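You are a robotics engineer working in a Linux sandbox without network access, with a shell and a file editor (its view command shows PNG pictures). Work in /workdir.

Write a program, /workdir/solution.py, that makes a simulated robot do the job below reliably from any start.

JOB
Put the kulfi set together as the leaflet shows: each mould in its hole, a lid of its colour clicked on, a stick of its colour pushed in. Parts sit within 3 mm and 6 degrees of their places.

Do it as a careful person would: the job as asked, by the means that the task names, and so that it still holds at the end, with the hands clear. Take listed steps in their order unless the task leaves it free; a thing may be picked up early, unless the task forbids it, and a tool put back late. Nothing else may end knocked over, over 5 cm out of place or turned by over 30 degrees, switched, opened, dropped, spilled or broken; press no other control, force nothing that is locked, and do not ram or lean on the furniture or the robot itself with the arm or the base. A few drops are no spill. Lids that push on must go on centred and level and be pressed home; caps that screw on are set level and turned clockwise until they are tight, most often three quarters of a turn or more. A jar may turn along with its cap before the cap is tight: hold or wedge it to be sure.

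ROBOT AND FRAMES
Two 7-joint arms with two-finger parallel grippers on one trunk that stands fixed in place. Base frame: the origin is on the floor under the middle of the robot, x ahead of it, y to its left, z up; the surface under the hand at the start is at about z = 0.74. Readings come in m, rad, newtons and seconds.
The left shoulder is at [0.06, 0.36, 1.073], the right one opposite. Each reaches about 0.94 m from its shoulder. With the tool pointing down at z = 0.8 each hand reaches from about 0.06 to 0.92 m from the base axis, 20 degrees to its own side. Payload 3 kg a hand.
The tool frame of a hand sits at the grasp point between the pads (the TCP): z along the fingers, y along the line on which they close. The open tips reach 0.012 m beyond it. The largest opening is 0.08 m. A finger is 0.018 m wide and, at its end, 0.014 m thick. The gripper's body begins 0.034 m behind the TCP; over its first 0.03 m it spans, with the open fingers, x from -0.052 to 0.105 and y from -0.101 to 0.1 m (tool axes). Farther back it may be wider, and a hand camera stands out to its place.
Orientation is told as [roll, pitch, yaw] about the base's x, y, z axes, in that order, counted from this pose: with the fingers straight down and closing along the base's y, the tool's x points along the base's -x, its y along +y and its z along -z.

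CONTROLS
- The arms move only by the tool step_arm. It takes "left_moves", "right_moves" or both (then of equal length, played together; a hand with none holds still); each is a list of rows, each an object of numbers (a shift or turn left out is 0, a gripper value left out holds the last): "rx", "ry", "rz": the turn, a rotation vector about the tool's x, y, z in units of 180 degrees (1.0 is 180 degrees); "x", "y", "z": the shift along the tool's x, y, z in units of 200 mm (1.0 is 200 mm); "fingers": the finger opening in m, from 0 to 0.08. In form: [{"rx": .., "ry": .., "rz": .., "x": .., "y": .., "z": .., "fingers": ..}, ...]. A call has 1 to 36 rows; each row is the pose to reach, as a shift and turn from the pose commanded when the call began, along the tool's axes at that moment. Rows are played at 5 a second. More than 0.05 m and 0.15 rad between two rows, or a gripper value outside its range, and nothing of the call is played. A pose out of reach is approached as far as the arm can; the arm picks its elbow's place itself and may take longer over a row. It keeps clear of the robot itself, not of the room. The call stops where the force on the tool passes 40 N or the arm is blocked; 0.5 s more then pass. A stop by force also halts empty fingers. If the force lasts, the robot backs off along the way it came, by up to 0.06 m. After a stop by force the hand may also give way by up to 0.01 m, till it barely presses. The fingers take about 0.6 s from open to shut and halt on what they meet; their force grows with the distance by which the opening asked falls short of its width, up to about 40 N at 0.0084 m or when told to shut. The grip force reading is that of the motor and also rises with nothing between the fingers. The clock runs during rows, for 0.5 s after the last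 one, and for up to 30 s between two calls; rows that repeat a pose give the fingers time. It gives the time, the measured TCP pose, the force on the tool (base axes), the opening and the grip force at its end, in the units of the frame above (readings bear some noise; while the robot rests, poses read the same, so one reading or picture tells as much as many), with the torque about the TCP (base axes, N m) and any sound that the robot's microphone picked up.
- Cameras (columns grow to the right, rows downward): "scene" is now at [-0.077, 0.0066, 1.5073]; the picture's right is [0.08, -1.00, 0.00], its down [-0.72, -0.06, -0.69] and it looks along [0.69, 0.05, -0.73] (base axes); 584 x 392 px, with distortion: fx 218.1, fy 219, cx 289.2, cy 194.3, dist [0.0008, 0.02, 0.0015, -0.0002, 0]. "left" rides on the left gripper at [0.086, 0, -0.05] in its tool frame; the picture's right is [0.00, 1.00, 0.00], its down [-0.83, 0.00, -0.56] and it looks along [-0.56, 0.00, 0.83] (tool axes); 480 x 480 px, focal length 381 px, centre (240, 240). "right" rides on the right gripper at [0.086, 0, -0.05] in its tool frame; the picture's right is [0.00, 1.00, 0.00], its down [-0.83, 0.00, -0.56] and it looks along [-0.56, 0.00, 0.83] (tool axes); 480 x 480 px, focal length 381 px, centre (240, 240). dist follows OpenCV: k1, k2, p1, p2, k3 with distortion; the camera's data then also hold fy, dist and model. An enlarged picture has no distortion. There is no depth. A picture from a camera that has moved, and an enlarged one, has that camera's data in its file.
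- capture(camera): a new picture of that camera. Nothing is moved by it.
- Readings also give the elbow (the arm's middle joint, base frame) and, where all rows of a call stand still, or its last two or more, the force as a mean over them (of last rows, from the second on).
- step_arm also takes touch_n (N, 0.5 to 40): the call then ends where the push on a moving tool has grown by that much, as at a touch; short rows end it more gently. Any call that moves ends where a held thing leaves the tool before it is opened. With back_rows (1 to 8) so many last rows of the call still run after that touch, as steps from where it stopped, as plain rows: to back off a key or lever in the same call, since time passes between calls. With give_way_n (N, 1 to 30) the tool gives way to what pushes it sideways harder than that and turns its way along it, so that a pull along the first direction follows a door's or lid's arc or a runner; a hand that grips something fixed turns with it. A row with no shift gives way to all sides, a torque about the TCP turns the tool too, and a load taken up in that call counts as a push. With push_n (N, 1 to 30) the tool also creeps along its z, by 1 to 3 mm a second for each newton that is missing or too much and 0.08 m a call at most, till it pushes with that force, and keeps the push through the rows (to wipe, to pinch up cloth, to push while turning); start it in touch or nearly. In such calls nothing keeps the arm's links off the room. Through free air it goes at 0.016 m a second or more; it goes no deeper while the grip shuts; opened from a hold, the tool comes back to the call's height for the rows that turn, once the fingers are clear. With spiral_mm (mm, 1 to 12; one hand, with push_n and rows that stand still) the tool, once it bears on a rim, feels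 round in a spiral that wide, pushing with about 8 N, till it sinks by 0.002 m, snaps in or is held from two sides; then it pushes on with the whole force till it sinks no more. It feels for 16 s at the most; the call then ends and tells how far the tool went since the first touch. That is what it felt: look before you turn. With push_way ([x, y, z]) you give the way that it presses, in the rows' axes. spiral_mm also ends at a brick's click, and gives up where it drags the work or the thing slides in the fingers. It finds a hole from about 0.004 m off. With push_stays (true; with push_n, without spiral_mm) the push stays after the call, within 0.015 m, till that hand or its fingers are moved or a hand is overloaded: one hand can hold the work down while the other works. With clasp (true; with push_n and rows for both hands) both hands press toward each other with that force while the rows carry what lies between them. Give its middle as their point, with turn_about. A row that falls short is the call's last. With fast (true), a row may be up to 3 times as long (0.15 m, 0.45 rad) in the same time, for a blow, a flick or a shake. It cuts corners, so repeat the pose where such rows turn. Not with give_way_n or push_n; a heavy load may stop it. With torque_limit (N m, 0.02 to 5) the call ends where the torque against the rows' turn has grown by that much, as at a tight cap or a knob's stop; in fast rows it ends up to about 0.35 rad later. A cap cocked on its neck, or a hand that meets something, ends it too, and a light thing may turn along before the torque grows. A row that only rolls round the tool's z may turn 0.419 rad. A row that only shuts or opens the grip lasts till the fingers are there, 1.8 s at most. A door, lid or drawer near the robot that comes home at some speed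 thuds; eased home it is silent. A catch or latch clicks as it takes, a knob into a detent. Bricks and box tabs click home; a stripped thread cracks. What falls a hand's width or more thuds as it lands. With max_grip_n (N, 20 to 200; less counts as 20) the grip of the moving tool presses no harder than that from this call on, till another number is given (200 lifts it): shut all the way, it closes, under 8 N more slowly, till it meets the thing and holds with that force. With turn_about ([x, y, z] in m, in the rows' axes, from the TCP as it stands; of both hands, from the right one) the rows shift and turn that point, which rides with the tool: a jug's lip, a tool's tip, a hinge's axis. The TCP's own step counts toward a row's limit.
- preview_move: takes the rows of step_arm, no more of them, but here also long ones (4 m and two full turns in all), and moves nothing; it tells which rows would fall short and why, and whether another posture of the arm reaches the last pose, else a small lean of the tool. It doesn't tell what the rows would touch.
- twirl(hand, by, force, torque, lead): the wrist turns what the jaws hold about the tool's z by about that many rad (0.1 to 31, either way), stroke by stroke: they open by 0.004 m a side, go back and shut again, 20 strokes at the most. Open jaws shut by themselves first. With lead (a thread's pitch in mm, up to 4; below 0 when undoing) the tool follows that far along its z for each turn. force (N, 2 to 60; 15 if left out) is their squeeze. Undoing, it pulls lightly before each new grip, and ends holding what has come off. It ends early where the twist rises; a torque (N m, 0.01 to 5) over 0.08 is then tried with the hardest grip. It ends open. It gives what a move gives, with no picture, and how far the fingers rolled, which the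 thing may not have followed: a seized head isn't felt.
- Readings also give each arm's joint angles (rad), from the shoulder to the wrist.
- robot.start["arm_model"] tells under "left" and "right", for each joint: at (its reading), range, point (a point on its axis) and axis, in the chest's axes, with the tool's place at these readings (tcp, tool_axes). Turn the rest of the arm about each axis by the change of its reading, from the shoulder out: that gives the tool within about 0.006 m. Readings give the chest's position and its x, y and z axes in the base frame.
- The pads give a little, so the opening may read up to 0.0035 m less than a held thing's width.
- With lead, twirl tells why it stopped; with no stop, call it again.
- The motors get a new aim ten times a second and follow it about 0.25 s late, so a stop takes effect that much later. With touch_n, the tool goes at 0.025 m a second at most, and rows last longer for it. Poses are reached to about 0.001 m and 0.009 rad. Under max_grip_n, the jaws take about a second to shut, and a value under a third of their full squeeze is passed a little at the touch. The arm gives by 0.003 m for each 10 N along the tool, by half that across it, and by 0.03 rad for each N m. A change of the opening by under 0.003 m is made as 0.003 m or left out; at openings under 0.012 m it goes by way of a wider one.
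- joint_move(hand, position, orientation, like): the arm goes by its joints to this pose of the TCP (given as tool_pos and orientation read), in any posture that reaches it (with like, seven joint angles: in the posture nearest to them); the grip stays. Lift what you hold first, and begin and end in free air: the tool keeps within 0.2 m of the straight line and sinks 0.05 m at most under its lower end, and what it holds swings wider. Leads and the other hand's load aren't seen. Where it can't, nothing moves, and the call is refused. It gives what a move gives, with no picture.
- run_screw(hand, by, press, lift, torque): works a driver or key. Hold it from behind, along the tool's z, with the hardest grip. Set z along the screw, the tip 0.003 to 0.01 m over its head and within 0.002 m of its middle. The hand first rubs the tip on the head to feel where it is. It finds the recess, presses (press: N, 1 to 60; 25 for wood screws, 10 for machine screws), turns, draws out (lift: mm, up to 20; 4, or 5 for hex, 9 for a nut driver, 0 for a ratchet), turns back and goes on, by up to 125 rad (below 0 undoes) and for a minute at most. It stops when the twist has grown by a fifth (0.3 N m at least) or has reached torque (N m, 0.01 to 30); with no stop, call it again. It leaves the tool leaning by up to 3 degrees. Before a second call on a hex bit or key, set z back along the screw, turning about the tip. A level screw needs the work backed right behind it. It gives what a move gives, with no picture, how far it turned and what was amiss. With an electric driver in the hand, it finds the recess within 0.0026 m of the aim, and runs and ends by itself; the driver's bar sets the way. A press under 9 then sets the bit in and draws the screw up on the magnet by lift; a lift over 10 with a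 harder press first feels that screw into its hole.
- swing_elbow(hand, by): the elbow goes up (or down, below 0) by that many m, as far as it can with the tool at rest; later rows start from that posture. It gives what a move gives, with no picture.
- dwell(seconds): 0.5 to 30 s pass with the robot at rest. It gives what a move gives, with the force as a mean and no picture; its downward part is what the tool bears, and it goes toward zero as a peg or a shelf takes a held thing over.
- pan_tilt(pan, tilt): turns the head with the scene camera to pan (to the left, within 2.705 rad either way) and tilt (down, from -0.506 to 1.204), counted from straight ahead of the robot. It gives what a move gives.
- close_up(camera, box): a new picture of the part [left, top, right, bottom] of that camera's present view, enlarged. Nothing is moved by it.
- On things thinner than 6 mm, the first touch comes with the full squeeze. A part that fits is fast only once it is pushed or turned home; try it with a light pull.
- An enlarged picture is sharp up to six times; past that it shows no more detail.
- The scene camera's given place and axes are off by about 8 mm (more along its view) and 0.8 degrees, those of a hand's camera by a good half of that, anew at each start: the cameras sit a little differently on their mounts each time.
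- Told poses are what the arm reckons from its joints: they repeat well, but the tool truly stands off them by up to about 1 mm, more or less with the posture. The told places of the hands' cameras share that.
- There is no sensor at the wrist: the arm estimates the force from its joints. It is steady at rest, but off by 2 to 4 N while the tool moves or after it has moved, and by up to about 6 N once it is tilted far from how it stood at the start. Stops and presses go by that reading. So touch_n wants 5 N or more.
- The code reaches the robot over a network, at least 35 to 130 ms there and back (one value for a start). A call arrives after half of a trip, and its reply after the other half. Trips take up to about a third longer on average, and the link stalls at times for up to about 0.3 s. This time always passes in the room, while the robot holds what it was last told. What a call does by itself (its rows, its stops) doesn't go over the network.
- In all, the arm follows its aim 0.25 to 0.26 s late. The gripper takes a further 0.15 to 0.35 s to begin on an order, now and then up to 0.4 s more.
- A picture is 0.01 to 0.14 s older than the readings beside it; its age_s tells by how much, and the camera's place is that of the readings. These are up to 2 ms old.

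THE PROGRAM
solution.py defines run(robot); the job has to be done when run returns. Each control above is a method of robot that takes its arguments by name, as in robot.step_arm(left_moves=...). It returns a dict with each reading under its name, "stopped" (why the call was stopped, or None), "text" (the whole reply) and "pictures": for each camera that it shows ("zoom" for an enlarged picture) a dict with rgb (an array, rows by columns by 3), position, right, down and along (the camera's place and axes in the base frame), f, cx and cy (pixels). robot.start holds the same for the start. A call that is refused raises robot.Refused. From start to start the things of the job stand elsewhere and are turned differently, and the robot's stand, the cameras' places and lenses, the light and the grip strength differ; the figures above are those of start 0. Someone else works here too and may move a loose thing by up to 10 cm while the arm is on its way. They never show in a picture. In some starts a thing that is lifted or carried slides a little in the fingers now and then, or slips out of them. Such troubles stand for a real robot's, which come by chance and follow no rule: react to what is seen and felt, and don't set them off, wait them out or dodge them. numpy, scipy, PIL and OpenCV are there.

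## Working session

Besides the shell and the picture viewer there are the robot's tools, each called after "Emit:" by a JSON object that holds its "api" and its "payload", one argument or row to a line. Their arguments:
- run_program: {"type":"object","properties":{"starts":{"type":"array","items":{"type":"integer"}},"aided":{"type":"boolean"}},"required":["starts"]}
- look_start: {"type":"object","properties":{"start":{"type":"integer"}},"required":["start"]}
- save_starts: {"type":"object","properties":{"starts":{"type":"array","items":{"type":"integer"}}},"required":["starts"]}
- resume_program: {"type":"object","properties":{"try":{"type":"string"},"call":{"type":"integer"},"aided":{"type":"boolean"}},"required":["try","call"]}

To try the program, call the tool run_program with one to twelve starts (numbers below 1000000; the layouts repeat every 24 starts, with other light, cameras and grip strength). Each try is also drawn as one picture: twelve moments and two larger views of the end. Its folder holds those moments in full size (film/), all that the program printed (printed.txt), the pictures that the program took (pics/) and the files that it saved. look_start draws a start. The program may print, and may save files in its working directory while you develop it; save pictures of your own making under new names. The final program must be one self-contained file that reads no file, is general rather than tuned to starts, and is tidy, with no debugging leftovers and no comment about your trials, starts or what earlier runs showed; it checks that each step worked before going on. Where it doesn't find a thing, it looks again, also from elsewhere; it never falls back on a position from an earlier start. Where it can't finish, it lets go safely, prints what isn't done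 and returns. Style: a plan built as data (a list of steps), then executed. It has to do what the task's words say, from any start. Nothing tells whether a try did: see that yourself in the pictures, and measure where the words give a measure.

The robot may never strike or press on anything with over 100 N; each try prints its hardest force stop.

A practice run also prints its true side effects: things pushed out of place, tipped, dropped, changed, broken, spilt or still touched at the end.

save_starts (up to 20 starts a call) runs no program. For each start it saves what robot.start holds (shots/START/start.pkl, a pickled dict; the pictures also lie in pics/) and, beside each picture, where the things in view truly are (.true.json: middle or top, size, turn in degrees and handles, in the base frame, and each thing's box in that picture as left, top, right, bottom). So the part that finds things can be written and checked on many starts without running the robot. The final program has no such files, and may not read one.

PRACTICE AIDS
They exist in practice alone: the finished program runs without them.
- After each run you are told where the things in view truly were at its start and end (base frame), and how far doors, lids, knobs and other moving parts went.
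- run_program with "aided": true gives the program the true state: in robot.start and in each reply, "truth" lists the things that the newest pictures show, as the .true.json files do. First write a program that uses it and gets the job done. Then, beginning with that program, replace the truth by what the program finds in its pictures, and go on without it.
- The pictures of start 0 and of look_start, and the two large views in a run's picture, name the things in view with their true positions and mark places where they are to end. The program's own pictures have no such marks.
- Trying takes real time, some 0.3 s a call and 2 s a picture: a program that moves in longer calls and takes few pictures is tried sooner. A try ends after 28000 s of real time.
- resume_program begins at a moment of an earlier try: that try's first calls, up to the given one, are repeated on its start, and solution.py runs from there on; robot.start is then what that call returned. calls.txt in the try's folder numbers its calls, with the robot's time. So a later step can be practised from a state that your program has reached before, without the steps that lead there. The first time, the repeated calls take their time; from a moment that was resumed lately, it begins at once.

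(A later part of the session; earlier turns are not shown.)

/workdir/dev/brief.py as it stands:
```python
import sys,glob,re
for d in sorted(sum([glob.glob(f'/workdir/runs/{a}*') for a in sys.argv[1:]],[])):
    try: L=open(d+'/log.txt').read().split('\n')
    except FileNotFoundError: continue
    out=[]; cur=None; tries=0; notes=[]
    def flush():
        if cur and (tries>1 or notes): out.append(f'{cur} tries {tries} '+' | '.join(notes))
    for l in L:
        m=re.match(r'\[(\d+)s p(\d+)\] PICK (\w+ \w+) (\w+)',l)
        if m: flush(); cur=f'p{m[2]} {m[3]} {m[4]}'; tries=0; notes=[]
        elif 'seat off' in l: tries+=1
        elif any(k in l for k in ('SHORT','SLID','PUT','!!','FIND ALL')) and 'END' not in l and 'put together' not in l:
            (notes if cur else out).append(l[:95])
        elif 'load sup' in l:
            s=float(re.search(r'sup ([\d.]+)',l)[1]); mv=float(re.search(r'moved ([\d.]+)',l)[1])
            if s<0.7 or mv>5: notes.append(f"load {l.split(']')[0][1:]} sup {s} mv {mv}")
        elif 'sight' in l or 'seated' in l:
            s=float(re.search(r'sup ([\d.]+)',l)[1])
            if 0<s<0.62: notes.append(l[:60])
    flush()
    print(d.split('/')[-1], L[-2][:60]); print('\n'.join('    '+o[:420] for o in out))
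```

Emit:
{"api": "run_program", "payload": {
  "starts": [107,102,108,113,97,100,109,117],
  "aided": true
}}

```text
start 107: the program ran to its end; ended at 894 s after 505 calls; force stops 0; side effects: none; picture: runs/047_start107/film.png
truly, at the start (base frame, m): kulfi stand middle [0.803, -0.052, 0.765], turned 24.0 degrees; red mould middle [0.636, 0.276, 0.78], turned -92.0 degrees; red stick middle [0.605, 0.049, 0.791], turned -87.0 degrees; yellow mould middle [0.72, 0.212, 0.78], turned -124.0 degrees; yellow stick middle [0.598, 0.184, 0.791], turned -87.0 degrees; green mould middle [0.913, 0.354, 0.78], turned 117.0 degrees; green stick middle [0.608, 0.004, 0.791], turned -87.0 degrees; blue mould middle [0.717, 0.314, 0.78], turned -88.0 degrees; blue stick middle [0.603, 0.094, 0.791], turned -87.0 degrees; pink mould middle [0.688, 0.128, 0.78], turned -130.0 degrees; pink stick middle [0.61, -0.041, 0.791], turned -87.0 degrees; purple mould middle [0.807, 0.219, 0.78], turned 32.0 degrees; purple stick middle [0.601, 0.139, 0.791], turned -87.0 degrees; red lid middle [0.606, -0.397, 0.749], turned 50.0 degrees; yellow lid middle [0.692, -0.375, 0.749], turned 50.0 degrees; green lid middle [0.899, 0.103, 0.749], turned 79.0 degrees
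truly, at the end (base frame, m): kulfi stand middle [0.728, -0.021, 0.765], turned 94.0 degrees; red mould middle [0.759, 0.051, 0.788], turned -120.0 degrees; red stick middle [0.759, 0.051, 0.826], turned -98.0 degrees; yellow mould middle [0.763, -0.019, 0.788], turned -132.0 degrees; yellow stick middle [0.763, -0.02, 0.826], turned -107.0 degrees; green mould middle [0.768, -0.089, 0.788], turned 67.0 degrees; green stick middle [0.768, -0.089, 0.826], turned -97.0 degrees; blue mould middle [0.689, 0.046, 0.788], turned -89.0 degrees; blue stick middle [0.689, 0.045, 0.826], turned -87.0 degrees; pink mould middle [0.693, -0.024, 0.788], turned -162.0 degrees; pink stick middle [0.693, -0.025, 0.826], turned -86.0 degrees; purple mould middle [0.698, -0.093, 0.788], turned 63.0 degrees; purple stick middle [0.698, -0.093, 0.826], turned -107.0 degrees; red lid middle [0.759, 0.051, 0.829], turned 63.0 degrees; yellow lid middle [0.763, -0.019, 0.829], turned 65.0 degrees; green lid middle [0.768, -0.089, 0.829], turned 69.0 degrees
[894s p184] !! END cpu 137 home 18

start 102: the program ran to its end; ended at 812 s after 465 calls; force stops 0; side effects: none; picture: runs/047_start102/film.png
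truly, at the start (base frame, m): kulfi stand middle [0.792, -0.05, 0.765], turned 82.0 degrees; red mould middle [0.568, 0.315, 0.78], turned -6.0 degrees; red stick middle [0.514, 0.086, 0.791], turned -87.0 degrees; yellow mould middle [0.691, 0.296, 0.78], turned -30.0 degrees; yellow stick middle [0.508, 0.221, 0.791], turned -87.0 degrees; green mould middle [0.833, 0.11, 0.78], turned -171.0 degrees; green stick middle [0.516, 0.042, 0.791], turned -87.0 degrees; blue mould middle [0.688, 0.194, 0.78], turned 62.0 degrees; blue stick middle [0.512, 0.131, 0.791], turned -87.0 degrees; pink mould middle [0.644, 0.389, 0.78], turned 163.0 degrees; pink stick middle [0.519, -0.003, 0.791], turned -87.0 degrees; purple mould middle [0.567, 0.436, 0.78], turned 155.0 degrees; purple stick middle [0.51, 0.176, 0.791], turned -87.0 degrees; red lid middle [0.548, -0.335, 0.749], turned 14.0 degrees; yellow lid middle [0.769, -0.357, 0.749], turned 130.0 degrees; green lid middle [0.641, -0.294, 0.749], turned 162.0 degrees
truly, at the end (base frame, m): kulfi stand middle [0.688, 0.009, 0.765], turned 122.0 degrees; red mould middle [0.68, 0.087, 0.788], turned -15.0 degrees; red stick middle [0.68, 0.086, 0.826], turned -77.0 degrees; yellow mould middle [0.717, 0.027, 0.788], turned -53.0 degrees; yellow stick middle [0.718, 0.027, 0.826], turned -97.0 degrees; green mould middle [0.756, -0.031, 0.788], turned 145.0 degrees; green stick middle [0.756, -0.032, 0.826], turned -96.0 degrees; blue mould middle [0.622, 0.05, 0.788], turned 24.0 degrees; blue stick middle [0.622, 0.05, 0.826], turned -97.0 degrees; pink mould middle [0.659, -0.009, 0.788], turned 104.0 degrees; pink stick middle [0.659, -0.009, 0.826], turned -87.0 degrees; purple mould middle [0.696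, -0.069, 0.788], turned 94.0 degrees; purple stick middle [0.696, -0.069, 0.826], turned -97.0 degrees; red lid middle [0.68, 0.087, 0.829], turned 44.0 degrees; yellow lid middle [0.717, 0.027, 0.829], turned 155.0 degrees; green lid middle [0.756, -0.031, 0.829], turned 177.0 degrees
[812s p171] !! END cpu 132 home 18

start 108: the program ran to its end; ended at 951 s after 514 calls; force stops 0; side effects: none; picture: runs/047_start108/film.png
truly, at the start (base frame, m): kulfi stand middle [0.784, 0.088, 0.765], turned -78.0 degrees; red mould middle [0.795, 0.295, 0.78], turned 37.0 degrees; red stick middle [0.509, 0.142, 0.791], turned -83.0 degrees; yellow mould middle [0.52, 0.356, 0.78], turned 19.0 degrees; yellow stick middle [0.492, 0.276, 0.791], turned -83.0 degrees; green mould middle [0.684, 0.356, 0.78], turned 111.0 degrees; green stick middle [0.514, 0.097, 0.791], turned -83.0 degrees; blue mould middle [0.656, 0.457, 0.78], turned -139.0 degrees; blue stick middle [0.503, 0.186, 0.791], turned -83.0 degrees; pink mould middle [0.628, 0.237, 0.78], turned 13.0 degrees; pink stick middle [0.52, 0.053, 0.791], turned -83.0 degrees; purple mould middle [0.766, 0.492, 0.78], turned 66.0 degrees; purple stick middle [0.497, 0.231, 0.791], turned -83.0 degrees; red lid middle [0.639, -0.154, 0.749], turned -111.0 degrees; yellow lid middle [0.551, -0.284, 0.749], turned 6.0 degrees; green lid middle [0.548, -0.15, 0.749], turned 151.0 degrees
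truly, at the end (base frame, m): kulfi stand middle [0.695, -0.017, 0.765], turned -108.0 degrees; red mould middle [0.749, 0.038, 0.788], turned 16.0 degrees; red stick middle [0.749, 0.038, 0.826], turned -82.0 degrees; yellow mould middle [0.729, -0.028, 0.788], turned -51.0 degrees; yellow stick middle [0.729, -0.027, 0.826], turned -102.0 degrees; green mould middle [0.706, -0.095, 0.788], turned 119.0 degrees; green stick middle [0.707, -0.094, 0.826], turned -93.0 degrees; blue mould middle [0.684, 0.06, 0.788], turned -165.0 degrees; blue stick middle [0.684, 0.06, 0.826], turned -82.0 degrees; pink mould middle [0.662, -0.007, 0.788], turned 3.0 degrees; pink stick middle [0.662, -0.007, 0.826], turned -83.0 degrees; purple mould middle [0.64, -0.073, 0.788], turned 26.0 degrees; purple stick middle [0.641, -0.073, 0.826], turned -104.0 degrees; red lid middle [0.749, 0.038, 0.829], turned -164.0 degrees; yellow lid middle [0.729, -0.028, 0.829], turned 67.0 degrees; green lid middle [0.706, -0.095, 0.829], turned -173.0 degrees
[951s p188] !! END cpu 160 home 18

start 113: the program ran to its end; ended at 899 s after 482 calls; force stops 0; side effects: none; picture: runs/047_start113/film.png
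truly, at the start (base frame, m): kulfi stand middle [0.773, 0.044, 0.765], turned -117.0 degrees; red mould middle [0.717, 0.45, 0.78], turned -32.0 degrees; red stick middle [0.488, -0.055, 0.791], turned -88.0 degrees; yellow mould middle [0.563, 0.299, 0.78], turned -24.0 degrees; yellow stick middle [0.483, 0.08, 0.791], turned -88.0 degrees; green mould middle [0.585, 0.092, 0.78], turned -16.0 degrees; green stick middle [0.49, -0.1, 0.791], turned -88.0 degrees; blue mould middle [0.644, 0.262, 0.78], turned -120.0 degrees; blue stick middle [0.487, -0.01, 0.791], turned -88.0 degrees; pink mould middle [0.815, 0.356, 0.78], turned 159.0 degrees; pink stick middle [0.491, -0.145, 0.791], turned -88.0 degrees; purple mould middle [0.686, 0.347, 0.78], turned 81.0 degrees; purple stick middle [0.485, 0.035, 0.791], turned -88.0 degrees; red lid middle [0.522, -0.348, 0.749], turned -169.0 degrees; yellow lid middle [0.831, -0.395, 0.749], turned -81.0 degrees; green lid middle [0.579, -0.045, 0.749], turned -108.0 degrees
truly, at the end (base frame, m): kulfi stand middle [0.691, 0.051, 0.765], turned -87.0 degrees; red mould middle [0.722, 0.121, 0.788], turned -54.0 degrees; red stick middle [0.721, 0.121, 0.826], turned -57.0 degrees; yellow mould middle [0.726, 0.052, 0.788], turned -35.0 degrees; yellow stick middle [0.726, 0.052, 0.826], turned -68.0 degrees; green mould middle [0.729, -0.018, 0.788], turned -66.0 degrees; green stick middle [0.73, -0.018, 0.826], turned -98.0 degrees; blue mould middle [0.652, 0.118, 0.788], turned -122.0 degrees; blue stick middle [0.652, 0.118, 0.826], turned -88.0 degrees; pink mould middle [0.656, 0.049, 0.788], turned 158.0 degrees; pink stick middle [0.656, 0.049, 0.826], turned -67.0 degrees; purple mould middle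 [0.659, -0.021, 0.788], turned 88.0 degrees; purple stick middle [0.659, -0.021, 0.826], turned -108.0 degrees; red lid middle [0.722, 0.121, 0.829], turned -173.0 degrees; yellow lid middle [0.726, 0.052, 0.829], turned -70.0 degrees; green lid middle [0.729, -0.018, 0.829], turned 23.0 degrees
[899s p181] !! END cpu 134 home 18

start 97: the program ran to its end; ended at 873 s after 477 calls; force stops 0; side effects: none; picture: runs/047_start97/film.png
truly, at the start (base frame, m): kulfi stand middle [0.806, 0.019, 0.765], turned 165.0 degrees; red mould middle [0.67, 0.275, 0.78], turned -94.0 degrees; red stick middle [0.575, -0.042, 0.791], turned -98.0 degrees; yellow mould middle [0.649, 0.208, 0.78], turned -179.0 degrees; yellow stick middle [0.595, 0.091, 0.791], turned -98.0 degrees; green mould middle [0.765, 0.188, 0.78], turned 177.0 degrees; green stick middle [0.569, -0.087, 0.791], turned -98.0 degrees; blue mould middle [0.832, 0.335, 0.78], turned -3.0 degrees; blue stick middle [0.582, 0.002, 0.791], turned -98.0 degrees; pink mould middle [0.749, 0.368, 0.78], turned 34.0 degrees; pink stick middle [0.562, -0.131, 0.791], turned -98.0 degrees; purple mould middle [0.569, 0.276, 0.78], turned -96.0 degrees; purple stick middle [0.588, 0.047, 0.791], turned -98.0 degrees; red lid middle [0.897, -0.198, 0.749], turned 156.0 degrees; yellow lid middle [0.928, -0.325, 0.749], turned 140.0 degrees; green lid middle [0.679, -0.141, 0.749], turned -96.0 degrees
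truly, at the end (base frame, m): kulfi stand middle [0.717, 0.006, 0.765], turned -105.0 degrees; red mould middle [0.768, 0.064, 0.788], turned -113.0 degrees; red stick middle [0.769, 0.064, 0.826], turned -88.0 degrees; yellow mould middle [0.75, -0.004, 0.788], turned 171.0 degrees; yellow stick middle [0.751, -0.004, 0.826], turned 172.0 degrees; green mould middle [0.733, -0.072, 0.788], turned 178.0 degrees; green stick middle [0.733, -0.071, 0.826], turned -98.0 degrees; blue mould middle [0.7, 0.083, 0.788], turned -15.0 degrees; blue stick middle [0.7, 0.083, 0.826], turned -119.0 degrees; pink mould middle [0.683, 0.015, 0.788], turned 3.0 degrees; pink stick middle [0.683, 0.014, 0.826], turned -79.0 degrees; purple mould middle [0.666, -0.053, 0.788], turned -150.0 degrees; purple stick middle [0.666, -0.054, 0.826], turned -98.0 degrees; red lid middle [0.768, 0.064, 0.829], turned 176.0 degrees; yellow lid middle [0.75, -0.004, 0.829], turned 167.0 degrees; green lid middle [0.733, -0.072, 0.829], turned -135.0 degrees
[873s p179] !! END cpu 120 home 18

start 100: the program ran to its end; ended at 794 s after 461 calls; force stops 0; side effects: none; picture: runs/047_start100/film.png
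truly, at the start (base frame, m): kulfi stand middle [0.705, 0.05, 0.765], turned -90.0 degrees; red mould middle [0.796, 0.372, 0.78], turned -68.0 degrees; red stick middle [0.531, 0.009, 0.791], turned -109.0 degrees; yellow mould middle [0.668, 0.274, 0.78], turned -4.0 degrees; yellow stick middle [0.576, 0.136, 0.791], turned -109.0 degrees; green mould middle [0.653, 0.432, 0.78], turned -40.0 degrees; green stick middle [0.517, -0.034, 0.791], turned -109.0 degrees; blue mould middle [0.546, 0.369, 0.78], turned -64.0 degrees; blue stick middle [0.546, 0.051, 0.791], turned -109.0 degrees; pink mould middle [0.91, 0.275, 0.78], turned 68.0 degrees; pink stick middle [0.502, -0.076, 0.791], turned -109.0 degrees; purple mould middle [0.51, 0.261, 0.78], turned 171.0 degrees; purple stick middle [0.561, 0.094, 0.791], turned -109.0 degrees; red lid middle [0.737, -0.137, 0.749], turned -47.0 degrees; yellow lid middle [0.539, -0.293, 0.749], turned -8.0 degrees; green lid middle [0.52, -0.184, 0.749], turned -142.0 degrees
truly, at the end (base frame, m): kulfi stand middle [0.675, 0.021, 0.765], turned -100.0 degrees; red mould middle [0.721, 0.084, 0.788], turned -101.0 degrees; red stick middle [0.721, 0.084, 0.826], turned -98.0 degrees; yellow mould middle [0.709, 0.014, 0.788], turned -23.0 degrees; yellow stick middle [0.709, 0.014, 0.826], turned -111.0 degrees; green mould middle [0.697, -0.054, 0.788], turned -79.0 degrees; green stick middle [0.698, -0.054, 0.826], turned -120.0 degrees; blue mould middle [0.653, 0.097, 0.788], turned -84.0 degrees; blue stick middle [0.653, 0.096, 0.826], turned -110.0 degrees; pink mould middle [0.64, 0.027, 0.788], turned -22.0 degrees; pink stick middle [0.64, 0.028, 0.826], turned -110.0 degrees; purple mould middle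 [0.628, -0.041, 0.788], turned 170.0 degrees; purple stick middle [0.628, -0.042, 0.826], turned -120.0 degrees; red lid middle [0.721, 0.084, 0.829], turned -91.0 degrees; yellow lid middle [0.709, 0.014, 0.829], turned -17.0 degrees; green lid middle [0.697, -0.054, 0.829], turned -92.0 degrees
[794s p168] !! END cpu 126 home 18

start 109: the program ran to its end; ended at 792 s after 457 calls; force stops 0; side effects: none; picture: runs/047_start109/film.png
truly, at the start (base frame, m): kulfi stand middle [0.778, 0.214, 0.765], turned 73.0 degrees; red mould middle [0.685, 0.027, 0.78], turned 102.0 degrees; red stick middle [0.525, -0.02, 0.791], turned -96.0 degrees; yellow mould middle [0.633, -0.085, 0.78], turned -124.0 degrees; yellow stick middle [0.539, 0.114, 0.791], turned -96.0 degrees; green mould middle [0.523, 0.469, 0.78], turned 119.0 degrees; green stick middle [0.521, -0.065, 0.791], turned -96.0 degrees; blue mould middle [0.592, 0.395, 0.78], turned -5.0 degrees; blue stick middle [0.53, 0.025, 0.791], turned -96.0 degrees; pink mould middle [0.593, 0.301, 0.78], turned 49.0 degrees; pink stick middle [0.516, -0.109, 0.791], turned -96.0 degrees; purple mould middle [0.749, 0.41, 0.78], turned -74.0 degrees; purple stick middle [0.534, 0.07, 0.791], turned -96.0 degrees; red lid middle [0.677, -0.387, 0.749], turned -154.0 degrees; yellow lid middle [0.895, -0.19, 0.749], turned -133.0 degrees; green lid middle [0.757, -0.206, 0.749], turned -17.0 degrees
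truly, at the end (base frame, m): kulfi stand middle [0.659, 0.065, 0.765], turned 92.0 degrees; red mould middle [0.692, 0.137, 0.788], turned 71.0 degrees; red stick middle [0.692, 0.137, 0.826], turned -75.0 degrees; yellow mould middle [0.694, 0.066, 0.788], turned -130.0 degrees; yellow stick middle [0.695, 0.066, 0.826], turned -97.0 degrees; green mould middle [0.697, -0.004, 0.788], turned 79.0 degrees; green stick middle [0.698, -0.004, 0.826], turned -77.0 degrees; blue mould middle [0.622, 0.134, 0.788], turned -16.0 degrees; blue stick middle [0.622, 0.134, 0.826], turned -45.0 degrees; pink mould middle [0.624, 0.063, 0.788], turned 53.0 degrees; pink stick middle [0.624, 0.063, 0.826], turned -76.0 degrees; purple mould middle [0.627, -0.007, 0.788], turned -85.0 degrees; purple stick middle [0.627, -0.007, 0.826], turned -95.0 degrees; red lid middle [0.692, 0.137, 0.829], turned -144.0 degrees; yellow lid middle [0.694, 0.066, 0.829], turned 172.0 degrees; green lid middle [0.697, -0.004, 0.829], turned -27.0 degrees
[792s p167] !! END cpu 116 home 18

start 117: the program ran to its end; ended at 929 s after 530 calls; force stops 0; side effects: none; picture: runs/047_start117/film.png
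truly, at the start (base frame, m): kulfi stand middle [0.826, 0.119, 0.765], turned -6.0 degrees; red mould middle [0.601, 0.44, 0.78], turned 107.0 degrees; red stick middle [0.62, 0.192, 0.791], turned -87.0 degrees; yellow mould middle [0.785, 0.295, 0.78], turned 136.0 degrees; yellow stick middle [0.613, 0.326, 0.791], turned -87.0 degrees; green mould middle [0.678, 0.511, 0.78], turned 107.0 degrees; green stick middle [0.623, 0.147, 0.791], turned -87.0 degrees; blue mould middle [0.888, 0.278, 0.78], turned -178.0 degrees; blue stick middle [0.618, 0.237, 0.791], turned -87.0 degrees; pink mould middle [0.907, 0.416, 0.78], turned 166.0 degrees; pink stick middle [0.625, 0.102, 0.791], turned -87.0 degrees; purple mould middle [0.7, 0.432, 0.78], turned 159.0 degrees; purple stick middle [0.616, 0.282, 0.791], turned -87.0 degrees; red lid middle [0.647, -0.183, 0.749], turned 94.0 degrees; yellow lid middle [0.676, -0.084, 0.749], turned 68.0 degrees; green lid middle [0.64, 0.014, 0.749], turned 121.0 degrees
truly, at the end (base frame, m): kulfi stand middle [0.722, -0.001, 0.765], turned 74.0 degrees; red mould middle [0.775, 0.057, 0.788], turned 75.0 degrees; red stick middle [0.775, 0.057, 0.826], turned -137.0 degrees; yellow mould middle [0.756, -0.011, 0.788], turned 73.0 degrees; yellow stick middle [0.757, -0.012, 0.826], turned -100.0 degrees; green mould middle [0.737, -0.078, 0.788], turned 96.0 degrees; green stick middle [0.737, -0.078, 0.826], turned -107.0 degrees; blue mould middle [0.707, 0.076, 0.788], turned 34.0 degrees; blue stick middle [0.708, 0.076, 0.826], turned -97.0 degrees; pink mould middle [0.688, 0.008, 0.788], turned -163.0 degrees; pink stick middle [0.688, 0.008, 0.826], turned -86.0 degrees; purple mould middle [0.669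, -0.059, 0.788], turned 128.0 degrees; purple stick middle [0.67, -0.059, 0.826], turned -117.0 degrees; red lid middle [0.775, 0.057, 0.829], turned 64.0 degrees; yellow lid middle [0.756, -0.011, 0.829], turned 27.0 degrees; green lid middle [0.737, -0.078, 0.829], turned 74.0 degrees
[929s p196] !! END cpu 134 home 18
```

```bash
cd /workdir; python dev/brief.py 047 | cut -c1-200 | head -60
```

```text
047_start100 [794s p168] !! END cpu 126 home 18
    [83s p24] FIND ALL
    p83 red lid right tries 3 
    p93 purple lid right tries 4 
047_start102 [812s p171] !! END cpu 132 home 18
    [84s p24] FIND ALL
    p24 blue lid right tries 0 [127s p28]  PUT cost 1.00 [ 527.4 -120.   740. ] lean 0 yaw 70 tilt 0
    p110 blue lid right tries 4 
047_start107 [894s p184] !! END cpu 137 home 18
    [80s p24] FIND ALL
    [80s p24] !!  DRAG green lid left cost 3.3 yaw -30 tilt 35 [898.  103.5 749. ] by [-30.6  25.7 
    [118s p25] !! draw the stand into reach: the green lid had to be pushed
    [155s p37] FIND ALL
    [176s p41] !! SEARCH ('lid', 'green') ('sup 0.96 lean 1', array([884. , 116.9, 748.7]), 'err[-1
    p41 green lid left tries 0 [200s p45]  PUT cost 1.58 [578.6 520.  740. ] lean 0 yaw -30 tilt 31
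    p99 yellow lid right tries 2 
047_start108 [951s p188] !! END cpu 160 home 18
    [84s p24] FIND ALL
    [84s p24] !!  DRAG blue lid right cost 1.3 yaw 40 tilt 35 [894.5 -87.8 749. ] by [-112.8  -41. 
    [140s p25] !! draw the stand into reach: the blue lid had to be pushed
    [177s p37] FIND ALL
    [197s p41] !! SEARCH ('lid', 'blue') ('sup 0.96 lean 0', array([869.3, -97.8, 748.6]), '', None
    p41 purple lid left tries 0 [233s p45]  PUT cost 1.07 [573. 620. 740.] lean 0 yaw -20 tilt -11
    p47 blue lid right tries 0 [276s p51]  PUT cost 1.40 [ 713. -300.  740.] lean 0 yaw 50 tilt 26
047_start109 [792s p167] !! END cpu 116 home 18
    [84s p24] FIND ALL
    p24 red mould right tries 0 [113s p28]  PUT cost 1.00 [ 563.8 -500.   740. ] lean 0 yaw 30 tilt -0
    p75 green lid right tries 2 
047_start113 [899s p181] !! END cpu 134 home 18
    [85s p24] FIND ALL
    [110s p26] !! draw the stand into reach: the white stand is not where it was
    [152s p38] FIND ALL
    p41 green lid left tries 0 [210s p45]  PUT cost 1.01 [522.5 460.  740. ] lean 0 yaw -30 tilt -5
    p96 yellow lid right tries 2 
047_start117 [929s p196] !! END cpu 134 home 18
    [86s p24] FIND ALL
    p24 yellow lid right tries 0 [119s p28]  PUT cost 1.00 [ 701.6 -300.   740. ] lean 0 yaw 50 tilt 1
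    p30 green lid right tries 0 [154s p34]  PUT cost 1.00 [ 621.6 -400.   740. ] lean 0 yaw 40 tilt 0
    p36 pink lid right tries 0 [189s p40]  PUT cost 1.25 [ 781.6 -400.   740. ] lean 0 yaw 40 tilt 20
    p52 yellow mould left tries 0 [281s p53] !! fit the yellow mould: the yellow mould is not where it was | [319s p65] FIND ALL
047_start97 [873s p179] !! END cpu 120 home 18
    [91s p24] FIND ALL
    p48 purple mould left tries 0 [240s p50] !! fit the purple mould: the purple mould is not where it was | [280s p62] FIND ALL
    p82 blue mould left tries 1 load 404s p87 sup 0.93 mv 14.1
```

View /workdir/runs/047_start108/film.png

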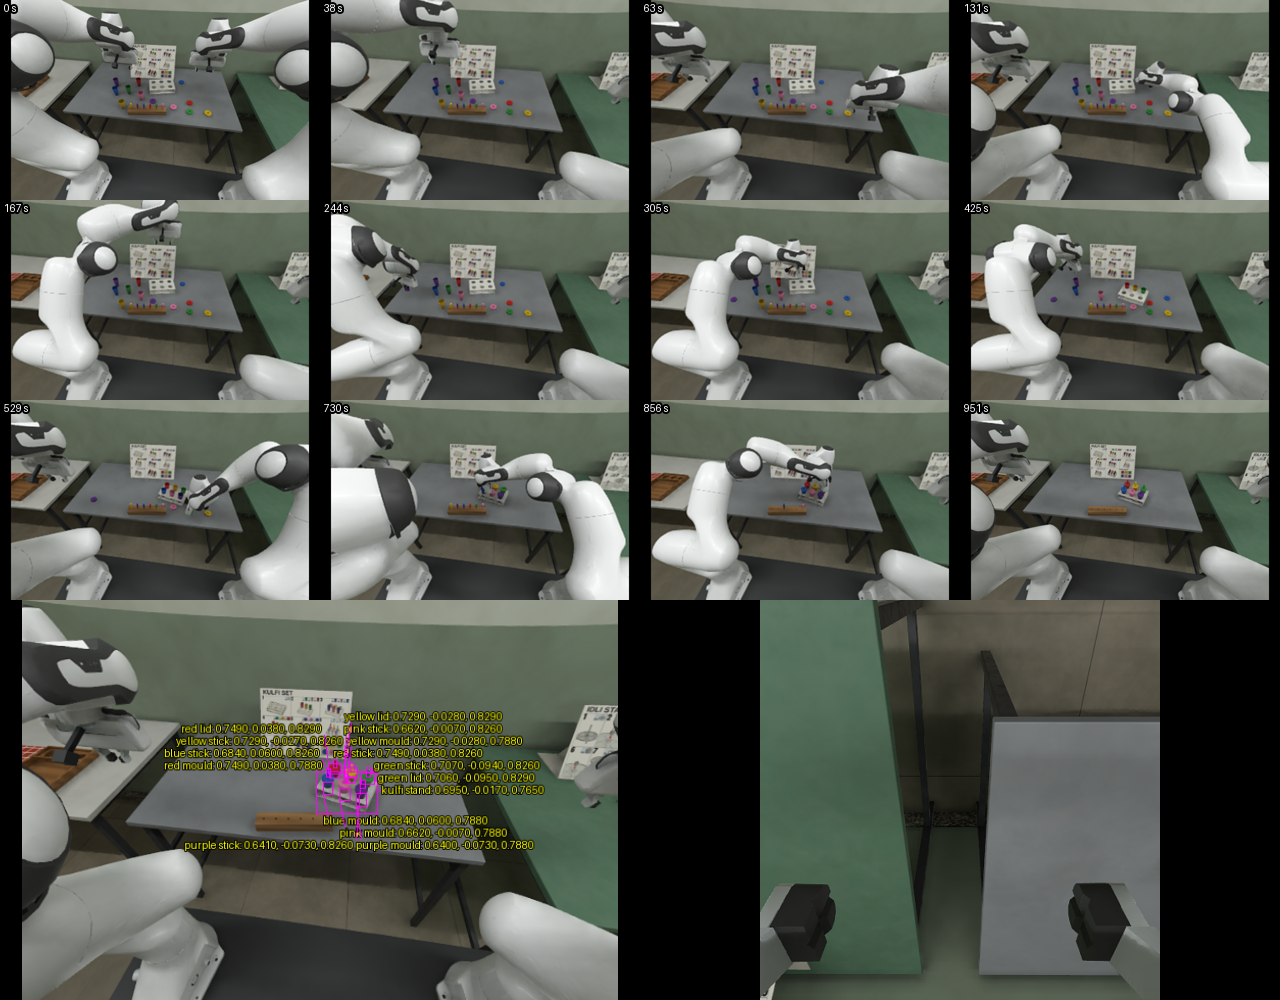

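```bash
cd /workdir; cp -r src dev/src_v9; sed -n 1,310p src/b_vision.py
```

```text
# ---------------------------------------------------------------- pictures

CAMERA_AT = np.array([0.0865, 0.0, -0.05])   # in the tool's axes
CAMERA_AXES = np.array([[0, -0.8269, -0.5623], [1, 0, 0], [0, -0.5623, 0.8269]])
GRID = 0.002
SURE = 0.5   # the support that shows a thing to be there


class View:
    """A hand camera's picture; `mount` is that camera's error (shift, turn) in its own axes.

    `scene` lists the things that may hide one another; `load` is what the hand holds.
    """

    def __init__(self, picture, mount, gap, scene=(), load=None):
        self.mount, self.scene = mount, scene
        self.f = picture["f"]
        self.centre = np.array([picture["cx"], picture["cy"]]) - 0.5
        self.told_at = np.array(picture["position"], float)
        told = np.array([picture[k] for k in ("right", "down", "along")], float).T
        self.told_axes = Rotation.from_matrix(told).as_matrix()
        tool = Rotation.from_matrix(told @ CAMERA_AXES.T).as_matrix()
        self.tool = Pose(self.told_at - tool @ CAMERA_AT, tool)
        self.gap, self.held = gap, load and self.tool.to_base(load)
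        self.rgb = self._balanced(picture["rgb"])
        self.labels, self.tints = self._labelled(1.0), self._labelled(0.55)
        self._blind = None, None

    @property
    def at(self):
        return self.told_at + self.told_axes @ self.mount[:3]

    @property
    def axes(self):
        return self.told_axes @ turn(self.mount[3:])

    @property
    def blind(self):
        """Mask of what the fingers hide."""
        mount, mask = self._blind
        if mask is None or np.abs(mount - self.mount).max() > 0.0005:
            self._blind = mount, mask = self.mount.copy(), self._fingers()
        return mask

    @property
    def masked(self):
        """Mask of what the fingers and their load hide."""
        return self.blind | self.covered(*pieces(self.held)) if self.held else self.blind

    def holds(self, key):
        return bool(self.held) and self.held.key == key

    def local(self, points):
        return (points - self.at) @ self.axes

    def project(self, points):
        local = self.local(points)
        return self.centre + self.f * local[..., :2] / np.maximum(local[..., 2:], 1e-3)

    def on_plane(self, pixels, z):
        rays = np.c_[(np.atleast_2d(pixels) - self.centre) / self.f, np.ones(np.size(pixels) // 2)]
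        rays = rays @ self.axes.T
        return self.at + rays * (z - self.at[2]) / rays[:, 2:]

    def from_above(self, image, z, fill):
        """The image laid onto the level plane at z, over the work area (rows x, columns y)."""
        corner = np.array([WORK_AREA[0], WORK_AREA[2], z]) - self.at
        lens = np.array([[self.f, 0, self.centre[0]], [0, self.f, self.centre[1]], [0, 0, 1]])
        warp = lens @ self.axes.T @ np.array([[0, GRID, 0], [GRID, 0, 0], corner]).T
        size = (round((WORK_AREA[3] - WORK_AREA[2]) / GRID), round((WORK_AREA[1] - WORK_AREA[0]) / GRID))
        flat = cv2.warpPerspective(image, warp, size, borderValue=fill,
                                   flags=cv2.INTER_NEAREST | cv2.WARP_INVERSE_MAP)
        depth = warp[2, 0] * np.arange(size[0]) + warp[2, 1] * np.arange(size[1])[:, None] + warp[2, 2]
        flat[depth < 0.02] = fill
        return flat

    def covered(self, *clouds):
        """Mask of the convex hulls of some clouds of points, as far as they are before the camera."""
        mask = np.zeros(self.labels.shape, np.uint8)
        for cloud in clouds:
            cloud = cloud[self.local(cloud)[:, 2] > 0.01]
            if len(cloud):
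                cv2.fillConvexPoly(mask, cv2.convexHull(np.int32(np.round(self.project(cloud)))), 1)
        return mask > 0

    def shows(self, points, key):
        """Which of the points of a thing are in the picture, neither hidden nor in front of their own colour."""
        others = [thing for thing in self.scene if thing.key != key]
        blind = self.blind if self.holds(key) else self.masked
        blind = blind | self.covered(*[piece for thing in others if thing.colour == key[1] for piece in pieces(thing)])
        clear = sample(np.uint8(blind), self.project(points)[:, None], 1)[:, 0] == 0
        clear &= self.local(points)[:, 2] > 0.03
        if clear.any() and others:
            rays = self.at - points[clear]
            steps = np.arange(0.003, 0.2, 0.006)[:, None, None]
            along = points[clear] + unit(rays) * np.minimum(steps, length(rays)[:, None])
            clear[clear] = clearance(along, others, 1e-4).min(0) > 0
        return clear

    @staticmethod
    def _balanced(rgb):
        rgb = rgb.astype(np.float32)
        some = rgb[::4, ::4].reshape(-1, 3) + 1
        some = some[some.min(1) > 35]
        grey = np.ones(3, np.float32) * 100
        for limit in (0.33, 0.12):
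            scaled = some / grey
            dull = 1 - scaled.min(1) / scaled.max(1) < limit
            if dull.sum() > 100:
                level = some[dull].mean(1, keepdims=True)
                grey = np.median(some[dull] / level, axis=0) * np.median(level)
        return (rgb / grey).astype(np.float32)

    def _labelled(self, strictness):
        hue, saturation, value = cv2.split(cv2.cvtColor(cv2.GaussianBlur(self.rgb, (0, 0), 0.7),
                                                        cv2.COLOR_RGB2HSV))
        hues, least = np.array(list(PAINTS.values()), np.float32).T
        off = np.abs((hue[..., None] - hues + 180) % 360 - 180)
        nearest = off.argmin(-1)
        painted = (off.min(-1) < 21) & (saturation > strictness * least[nearest]) & (saturation * value > 0.07 * strictness)
        return np.where(painted, nearest + 1, GREY).astype(np.uint8)

    def _fingers(self):
        clouds = []
        for side in (1, -1):
            for ends in (((0.012, 0.0, 0.015), (-0.007, 0.0, 0.015)),
                         ((-0.007, 0.008, 0.015), (-0.034, 0.016, 0.027))):
                cloud = [[x, side * (self.gap / 2 + y), z] for z, inner, outer in ends
                         for y in (inner, outer) for x in (-0.010, 0.010)]
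                clouds.append(self.tool.at + np.array(cloud) @ self.tool.axes.T)
        calibrated = np.any(self.mount)
        margin = 9 if calibrated else 61
        return cv2.dilate(self.covered(*clouds).astype(np.uint8), np.ones((margin, margin))) > 0


def sample(image, pixels, fill=0, smooth=False):
    pixels = np.clip(pixels, -9, 9999).astype(np.float32)
    return cv2.remap(image, pixels[..., 0], pixels[..., 1],
                     cv2.INTER_LINEAR if smooth else cv2.INTER_NEAREST, borderValue=fill)


# ---------------------------------------------------------------- fitting outlines

def silhouette(cloud, view):
    """Points round a convex piece, its outward normals there in the picture, and a test of how far out pixels lie."""
    flat = view.project(cloud)
    start = cv2.convexHull(np.float32(flat), returnPoints=False)[:, 0]
    end = np.roll(start, -1)
    sides = flat[end] - flat[start]
    lengths = length(sides) + 1e-9
    outward = np.c_[sides[:, 1], -sides[:, 0]] / lengths[:, None]
    ends = np.cumsum(lengths)
    marks = np.arange(0.5, ends[-1], max(2.5, ends[-1] / 160))
    side = np.searchsorted(ends, marks)
    rest = ((ends[side] - marks) / lengths[side])[:, None]
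    points = cloud[start[side]] * rest + cloud[end[side]] * (1 - rest)
    return points, outward[side], lambda pixels: (pixels @ outward.T - np.sum(outward * flat[start], 1)).max(1)


def part_outline(part, view):
    """Points on the part's silhouette, and its outward normals there in the picture."""
    points, normals, tests = zip(*[silhouette(cloud, view) for cloud in pieces(part)])
    owners = np.repeat(range(len(points)), list(map(len, points)))
    points, normals = np.vstack(points), np.vstack(normals)
    keep = (points - part.foot) @ part.axis > part.sunk - 1e-6
    for k, outside in enumerate(tests):
        keep &= (owners == k) | (outside(view.project(points)) > 2)
    return points[keep], normals[keep]


def inner_outline(lid, view):
    """The edges inside a lid's silhouette: those of its boss or, seen from below, of its hollow."""
    plate, inner = pieces(lid)
    if (view.at - lid.foot) @ lid.axis < 0:
        inner = lid.to_base(circle(HOLLOW_RADIUS, 0.0))
    points, normals, _ = silhouette(inner, view)
    inside = silhouette(plate, view)[2](view.project(points)) < -4
    return points[inside], normals[inside]


def mouth_outline(mould, view):
    return silhouette(mould.to_base(circle(MOUTH_RADIUS, HEIGHT["mould"])), view)[:2]


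def stand_outline(stand, view):
    """Points on those edges of the stand's top whose walls face away from the camera, with normals."""
    top = HEIGHT["stand"]
    ring = circle(1.0, 0.0, 36)
    points = [np.r_[hole, top] + ring * HOLE_RADIUS for hole in HOLES]
    walls = [-ring] * len(HOLES)
    for k, sign in itertools.product((0, 1), (1, -1)):
        edge = np.full((30, 3), top)
        edge[:, k] = sign * STAND_HALF[k]
        edge[:, 1 - k] = np.linspace(-0.95, 0.95, 30) * STAND_HALF[1 - k]
        points.append(edge)
        walls.append(np.tile(np.eye(3)[k] * sign, (30, 1)))
    points, walls = stand.to_base(np.vstack(points)), np.vstack(walls) @ stand.axes.T
    away = np.sum(walls * unit(points - view.at), axis=1) > -0.03
    points, walls = points[away], walls[away]
    flat = view.project(points)
    along = view.project(points + np.cross(stand.axis, walls) * 1e-3) - flat
    normals = unit(np.c_[along[:, 1], -along[:, 0]] + 1e-12)
    sides = np.sum(normals * (view.project(points + walls * 1e-3) - flat), axis=1)
    return points, normals * np.where(sides < 0, -1, 1)[:, None]


def find_edges(thing, view, reach):
    """Looks across the thing's outline, up to `reach` (m) to each side, for its true edge.

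    Gives the outline's points that show, their normals, how far out (px) the edge lies,
    and whether one was found.
    """
    found = [(np.zeros((0, 3)), np.zeros((0, 2)), np.zeros(0), np.zeros(0, bool))]
    middle = thing.middle
    depth = view.local(middle)[2]
    size = (0.14 if thing.kind == "stand" else 0.05) * view.f / max(depth, 1e-3)
    if depth > 0.055 and np.abs(view.project(middle) - view.centre).max() < view.centre.max() + size:
        outlines = [stand_outline if thing.kind == "stand" else part_outline]
        if thing.kind == "mould" and depth < 0.25 and thing.axis @ unit(view.at - thing.at(0.08)) > 0.2:
            outlines.append(mouth_outline)
        if thing.kind == "lid" and depth < 0.3:
            outlines.append(inner_outline)
        found += [edges_along(outline, thing, view, reach, view.f / depth) for outline in outlines]
    return [np.concatenate(column) for column in zip(*filter(None, found))]


def edges_along(outline, thing, view, reach, scale):
    points, normals = outline(thing, view)
    if len(points) < 6:
        return None
    paint = LABEL.get(thing.colour, GREY)
    blind = view.blind.astype(np.uint8)
    flat = view.project(points)
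    tests = flat[:, None] + normals[:, None] * np.array([-4, 0, 4])[:, None]
    shows = ~sample(blind, tests, 1).any(1) & view.shows(points, thing.key)
    if not view.holds(thing.key):   # another colour may be a part in front of it
        shows &= np.isin(sample(view.labels, tests)[:, 0], (GREY, paint, LABEL["wood"] if paint else GREY))
    if shows.sum() < 6:
        return None
    points, normals, flat = points[shows], normals[shows], flat[shows]

    span = max(3.0, reach * scale)
    pad = max(8, round(0.008 * scale))   # this and the shifts below count half pixels
    steps = np.arange(-2 * np.ceil(span) - pad, 2 * np.ceil(span) + pad + 1) / 2
    line = flat[:, None] + normals[:, None] * steps[:, None]
    aside = normals[:, None, ::-1] * [1, -1]
    colour = sum(sample(view.rgb, line + aside * k, smooth=True) for k in (-1, 0, 1)) / 3
    own = sample(view.labels, line, UNSEEN) == paint
    tinted = sample(view.tints, line, UNSEEN) == paint
    hidden = sample(blind, line, 1) > 0

    def shifted(values, by):
        return values[:, pad + by:len(steps) - pad + by]

    fall = shifted(colour, -2) - shifted(colour, 2)
    if outline is stand_outline:
        strength = fall.mean(-1)
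        right = shifted(own, -6) & (shifted(colour, -6).min(-1) > 0.75)
    elif outline is mouth_outline:
        brightness = cv2.blur(colour.mean(-1), (1, 3))
        inner, outer = shifted(brightness, -2), shifted(brightness, 2)
        strength = (outer - inner) / (inner + outer + 0.3)
        right = shifted(tinted, 2) | shifted(tinted, -3)
    elif outline is inner_outline:
        brightness = cv2.blur(colour.mean(-1), (1, 3))
        inner, outer = shifted(brightness, -3), shifted(brightness, 3)
        strength = np.abs(outer - inner) / (inner + outer + 0.05)
        right = shifted(tinted, -5) | (tinted.mean() > 0.3)
    else:
        chroma = fall - fall.mean(-1, keepdims=True)
        strength = np.linalg.norm(chroma, axis=-1) + 0.5 * np.abs(fall.mean(-1))
        # A mould's glossy wall turns grey toward its outline, so its colour may lie farther in.
        depths = (3, 6, pad // 2, pad) if thing.kind == "mould" else (3, 6)
        right = np.any([shifted(tinted, -by) for by in depths], axis=0)
        # From close by, a lid's top and the end of a mould may mirror the room altogether.
        if thing.kind != "stick" and scale > 2000 and right.any(1).mean() > 0.3:
            level = (points - thing.foot) @ thing.axis
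            right[level > 0.0095 if thing.kind == "lid" else level < 0.02] = True
        right &= ~shifted(own, 4) & ~shifted(own, 7)
    right &= ~shifted(hidden, -4) & ~shifted(hidden, 4) & (strength > 0.035)
    right[:, 1:-1] &= (strength[:, 1:-1] >= strength[:, :-2]) & (strength[:, 1:-1] >= strength[:, 2:])
    right[:, [0, -1]] = False
    steps = steps[pad:-pad]
    score = right * np.sqrt(np.abs(strength)) * np.exp(-0.7 * (steps / span) ** 2)
    rows, best = np.arange(len(points)), np.clip(score.argmax(1), 1, len(steps) - 2)
    before, peak, after = (strength[rows, best + k] for k in (-1, 0, 1))
    between = np.clip(0.25 * (after - before) / np.maximum(2 * peak - before - after, 1e-6), -0.5, 0.5)
    return points, normals, steps[best] + between, score.max(1) > 0


def fit(things, views, slack, reaches=(0.006, 0.003, 0.0015, 0.001), frame=np.eye(3), pivot=None, mounts=False):
    """Moves copies of the things so that their outlines match the pictures.

    `slack` is how far each may be off: three shifts and three turns along `frame`, or a
    function of the thing that gives these.  They turn about their middles, or about the
    point at the height `pivot` of their axes.  With `mounts`, the cameras' mounts are fitted too.
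    """
    things = [replace(thing) for thing in things]
    pivots = [HEIGHT[thing.kind] / 2 if pivot is None else pivot for thing in things]
    cameras = list({id(view.mount): view.mount for view in views}.values()) if mounts else []
    slacks = [slack(thing) if callable(slack) else slack for thing in things]
    slacks += [[0.006] * 3 + [0.012] * 3] * len(cameras)
    stiffness = 1 / np.maximum(np.ravel(slacks), 1e-7) ** 2
    moved = np.r_[np.zeros(6 * len(things)), np.ravel(cameras)]
    for reach in reaches:
        blocks = []
        for (k, thing), view in itertools.product(enumerate(things), views):
            points, normals, offsets, found = find_edges(thing, view, reach)
            if found.sum() < 6:
                continue
```

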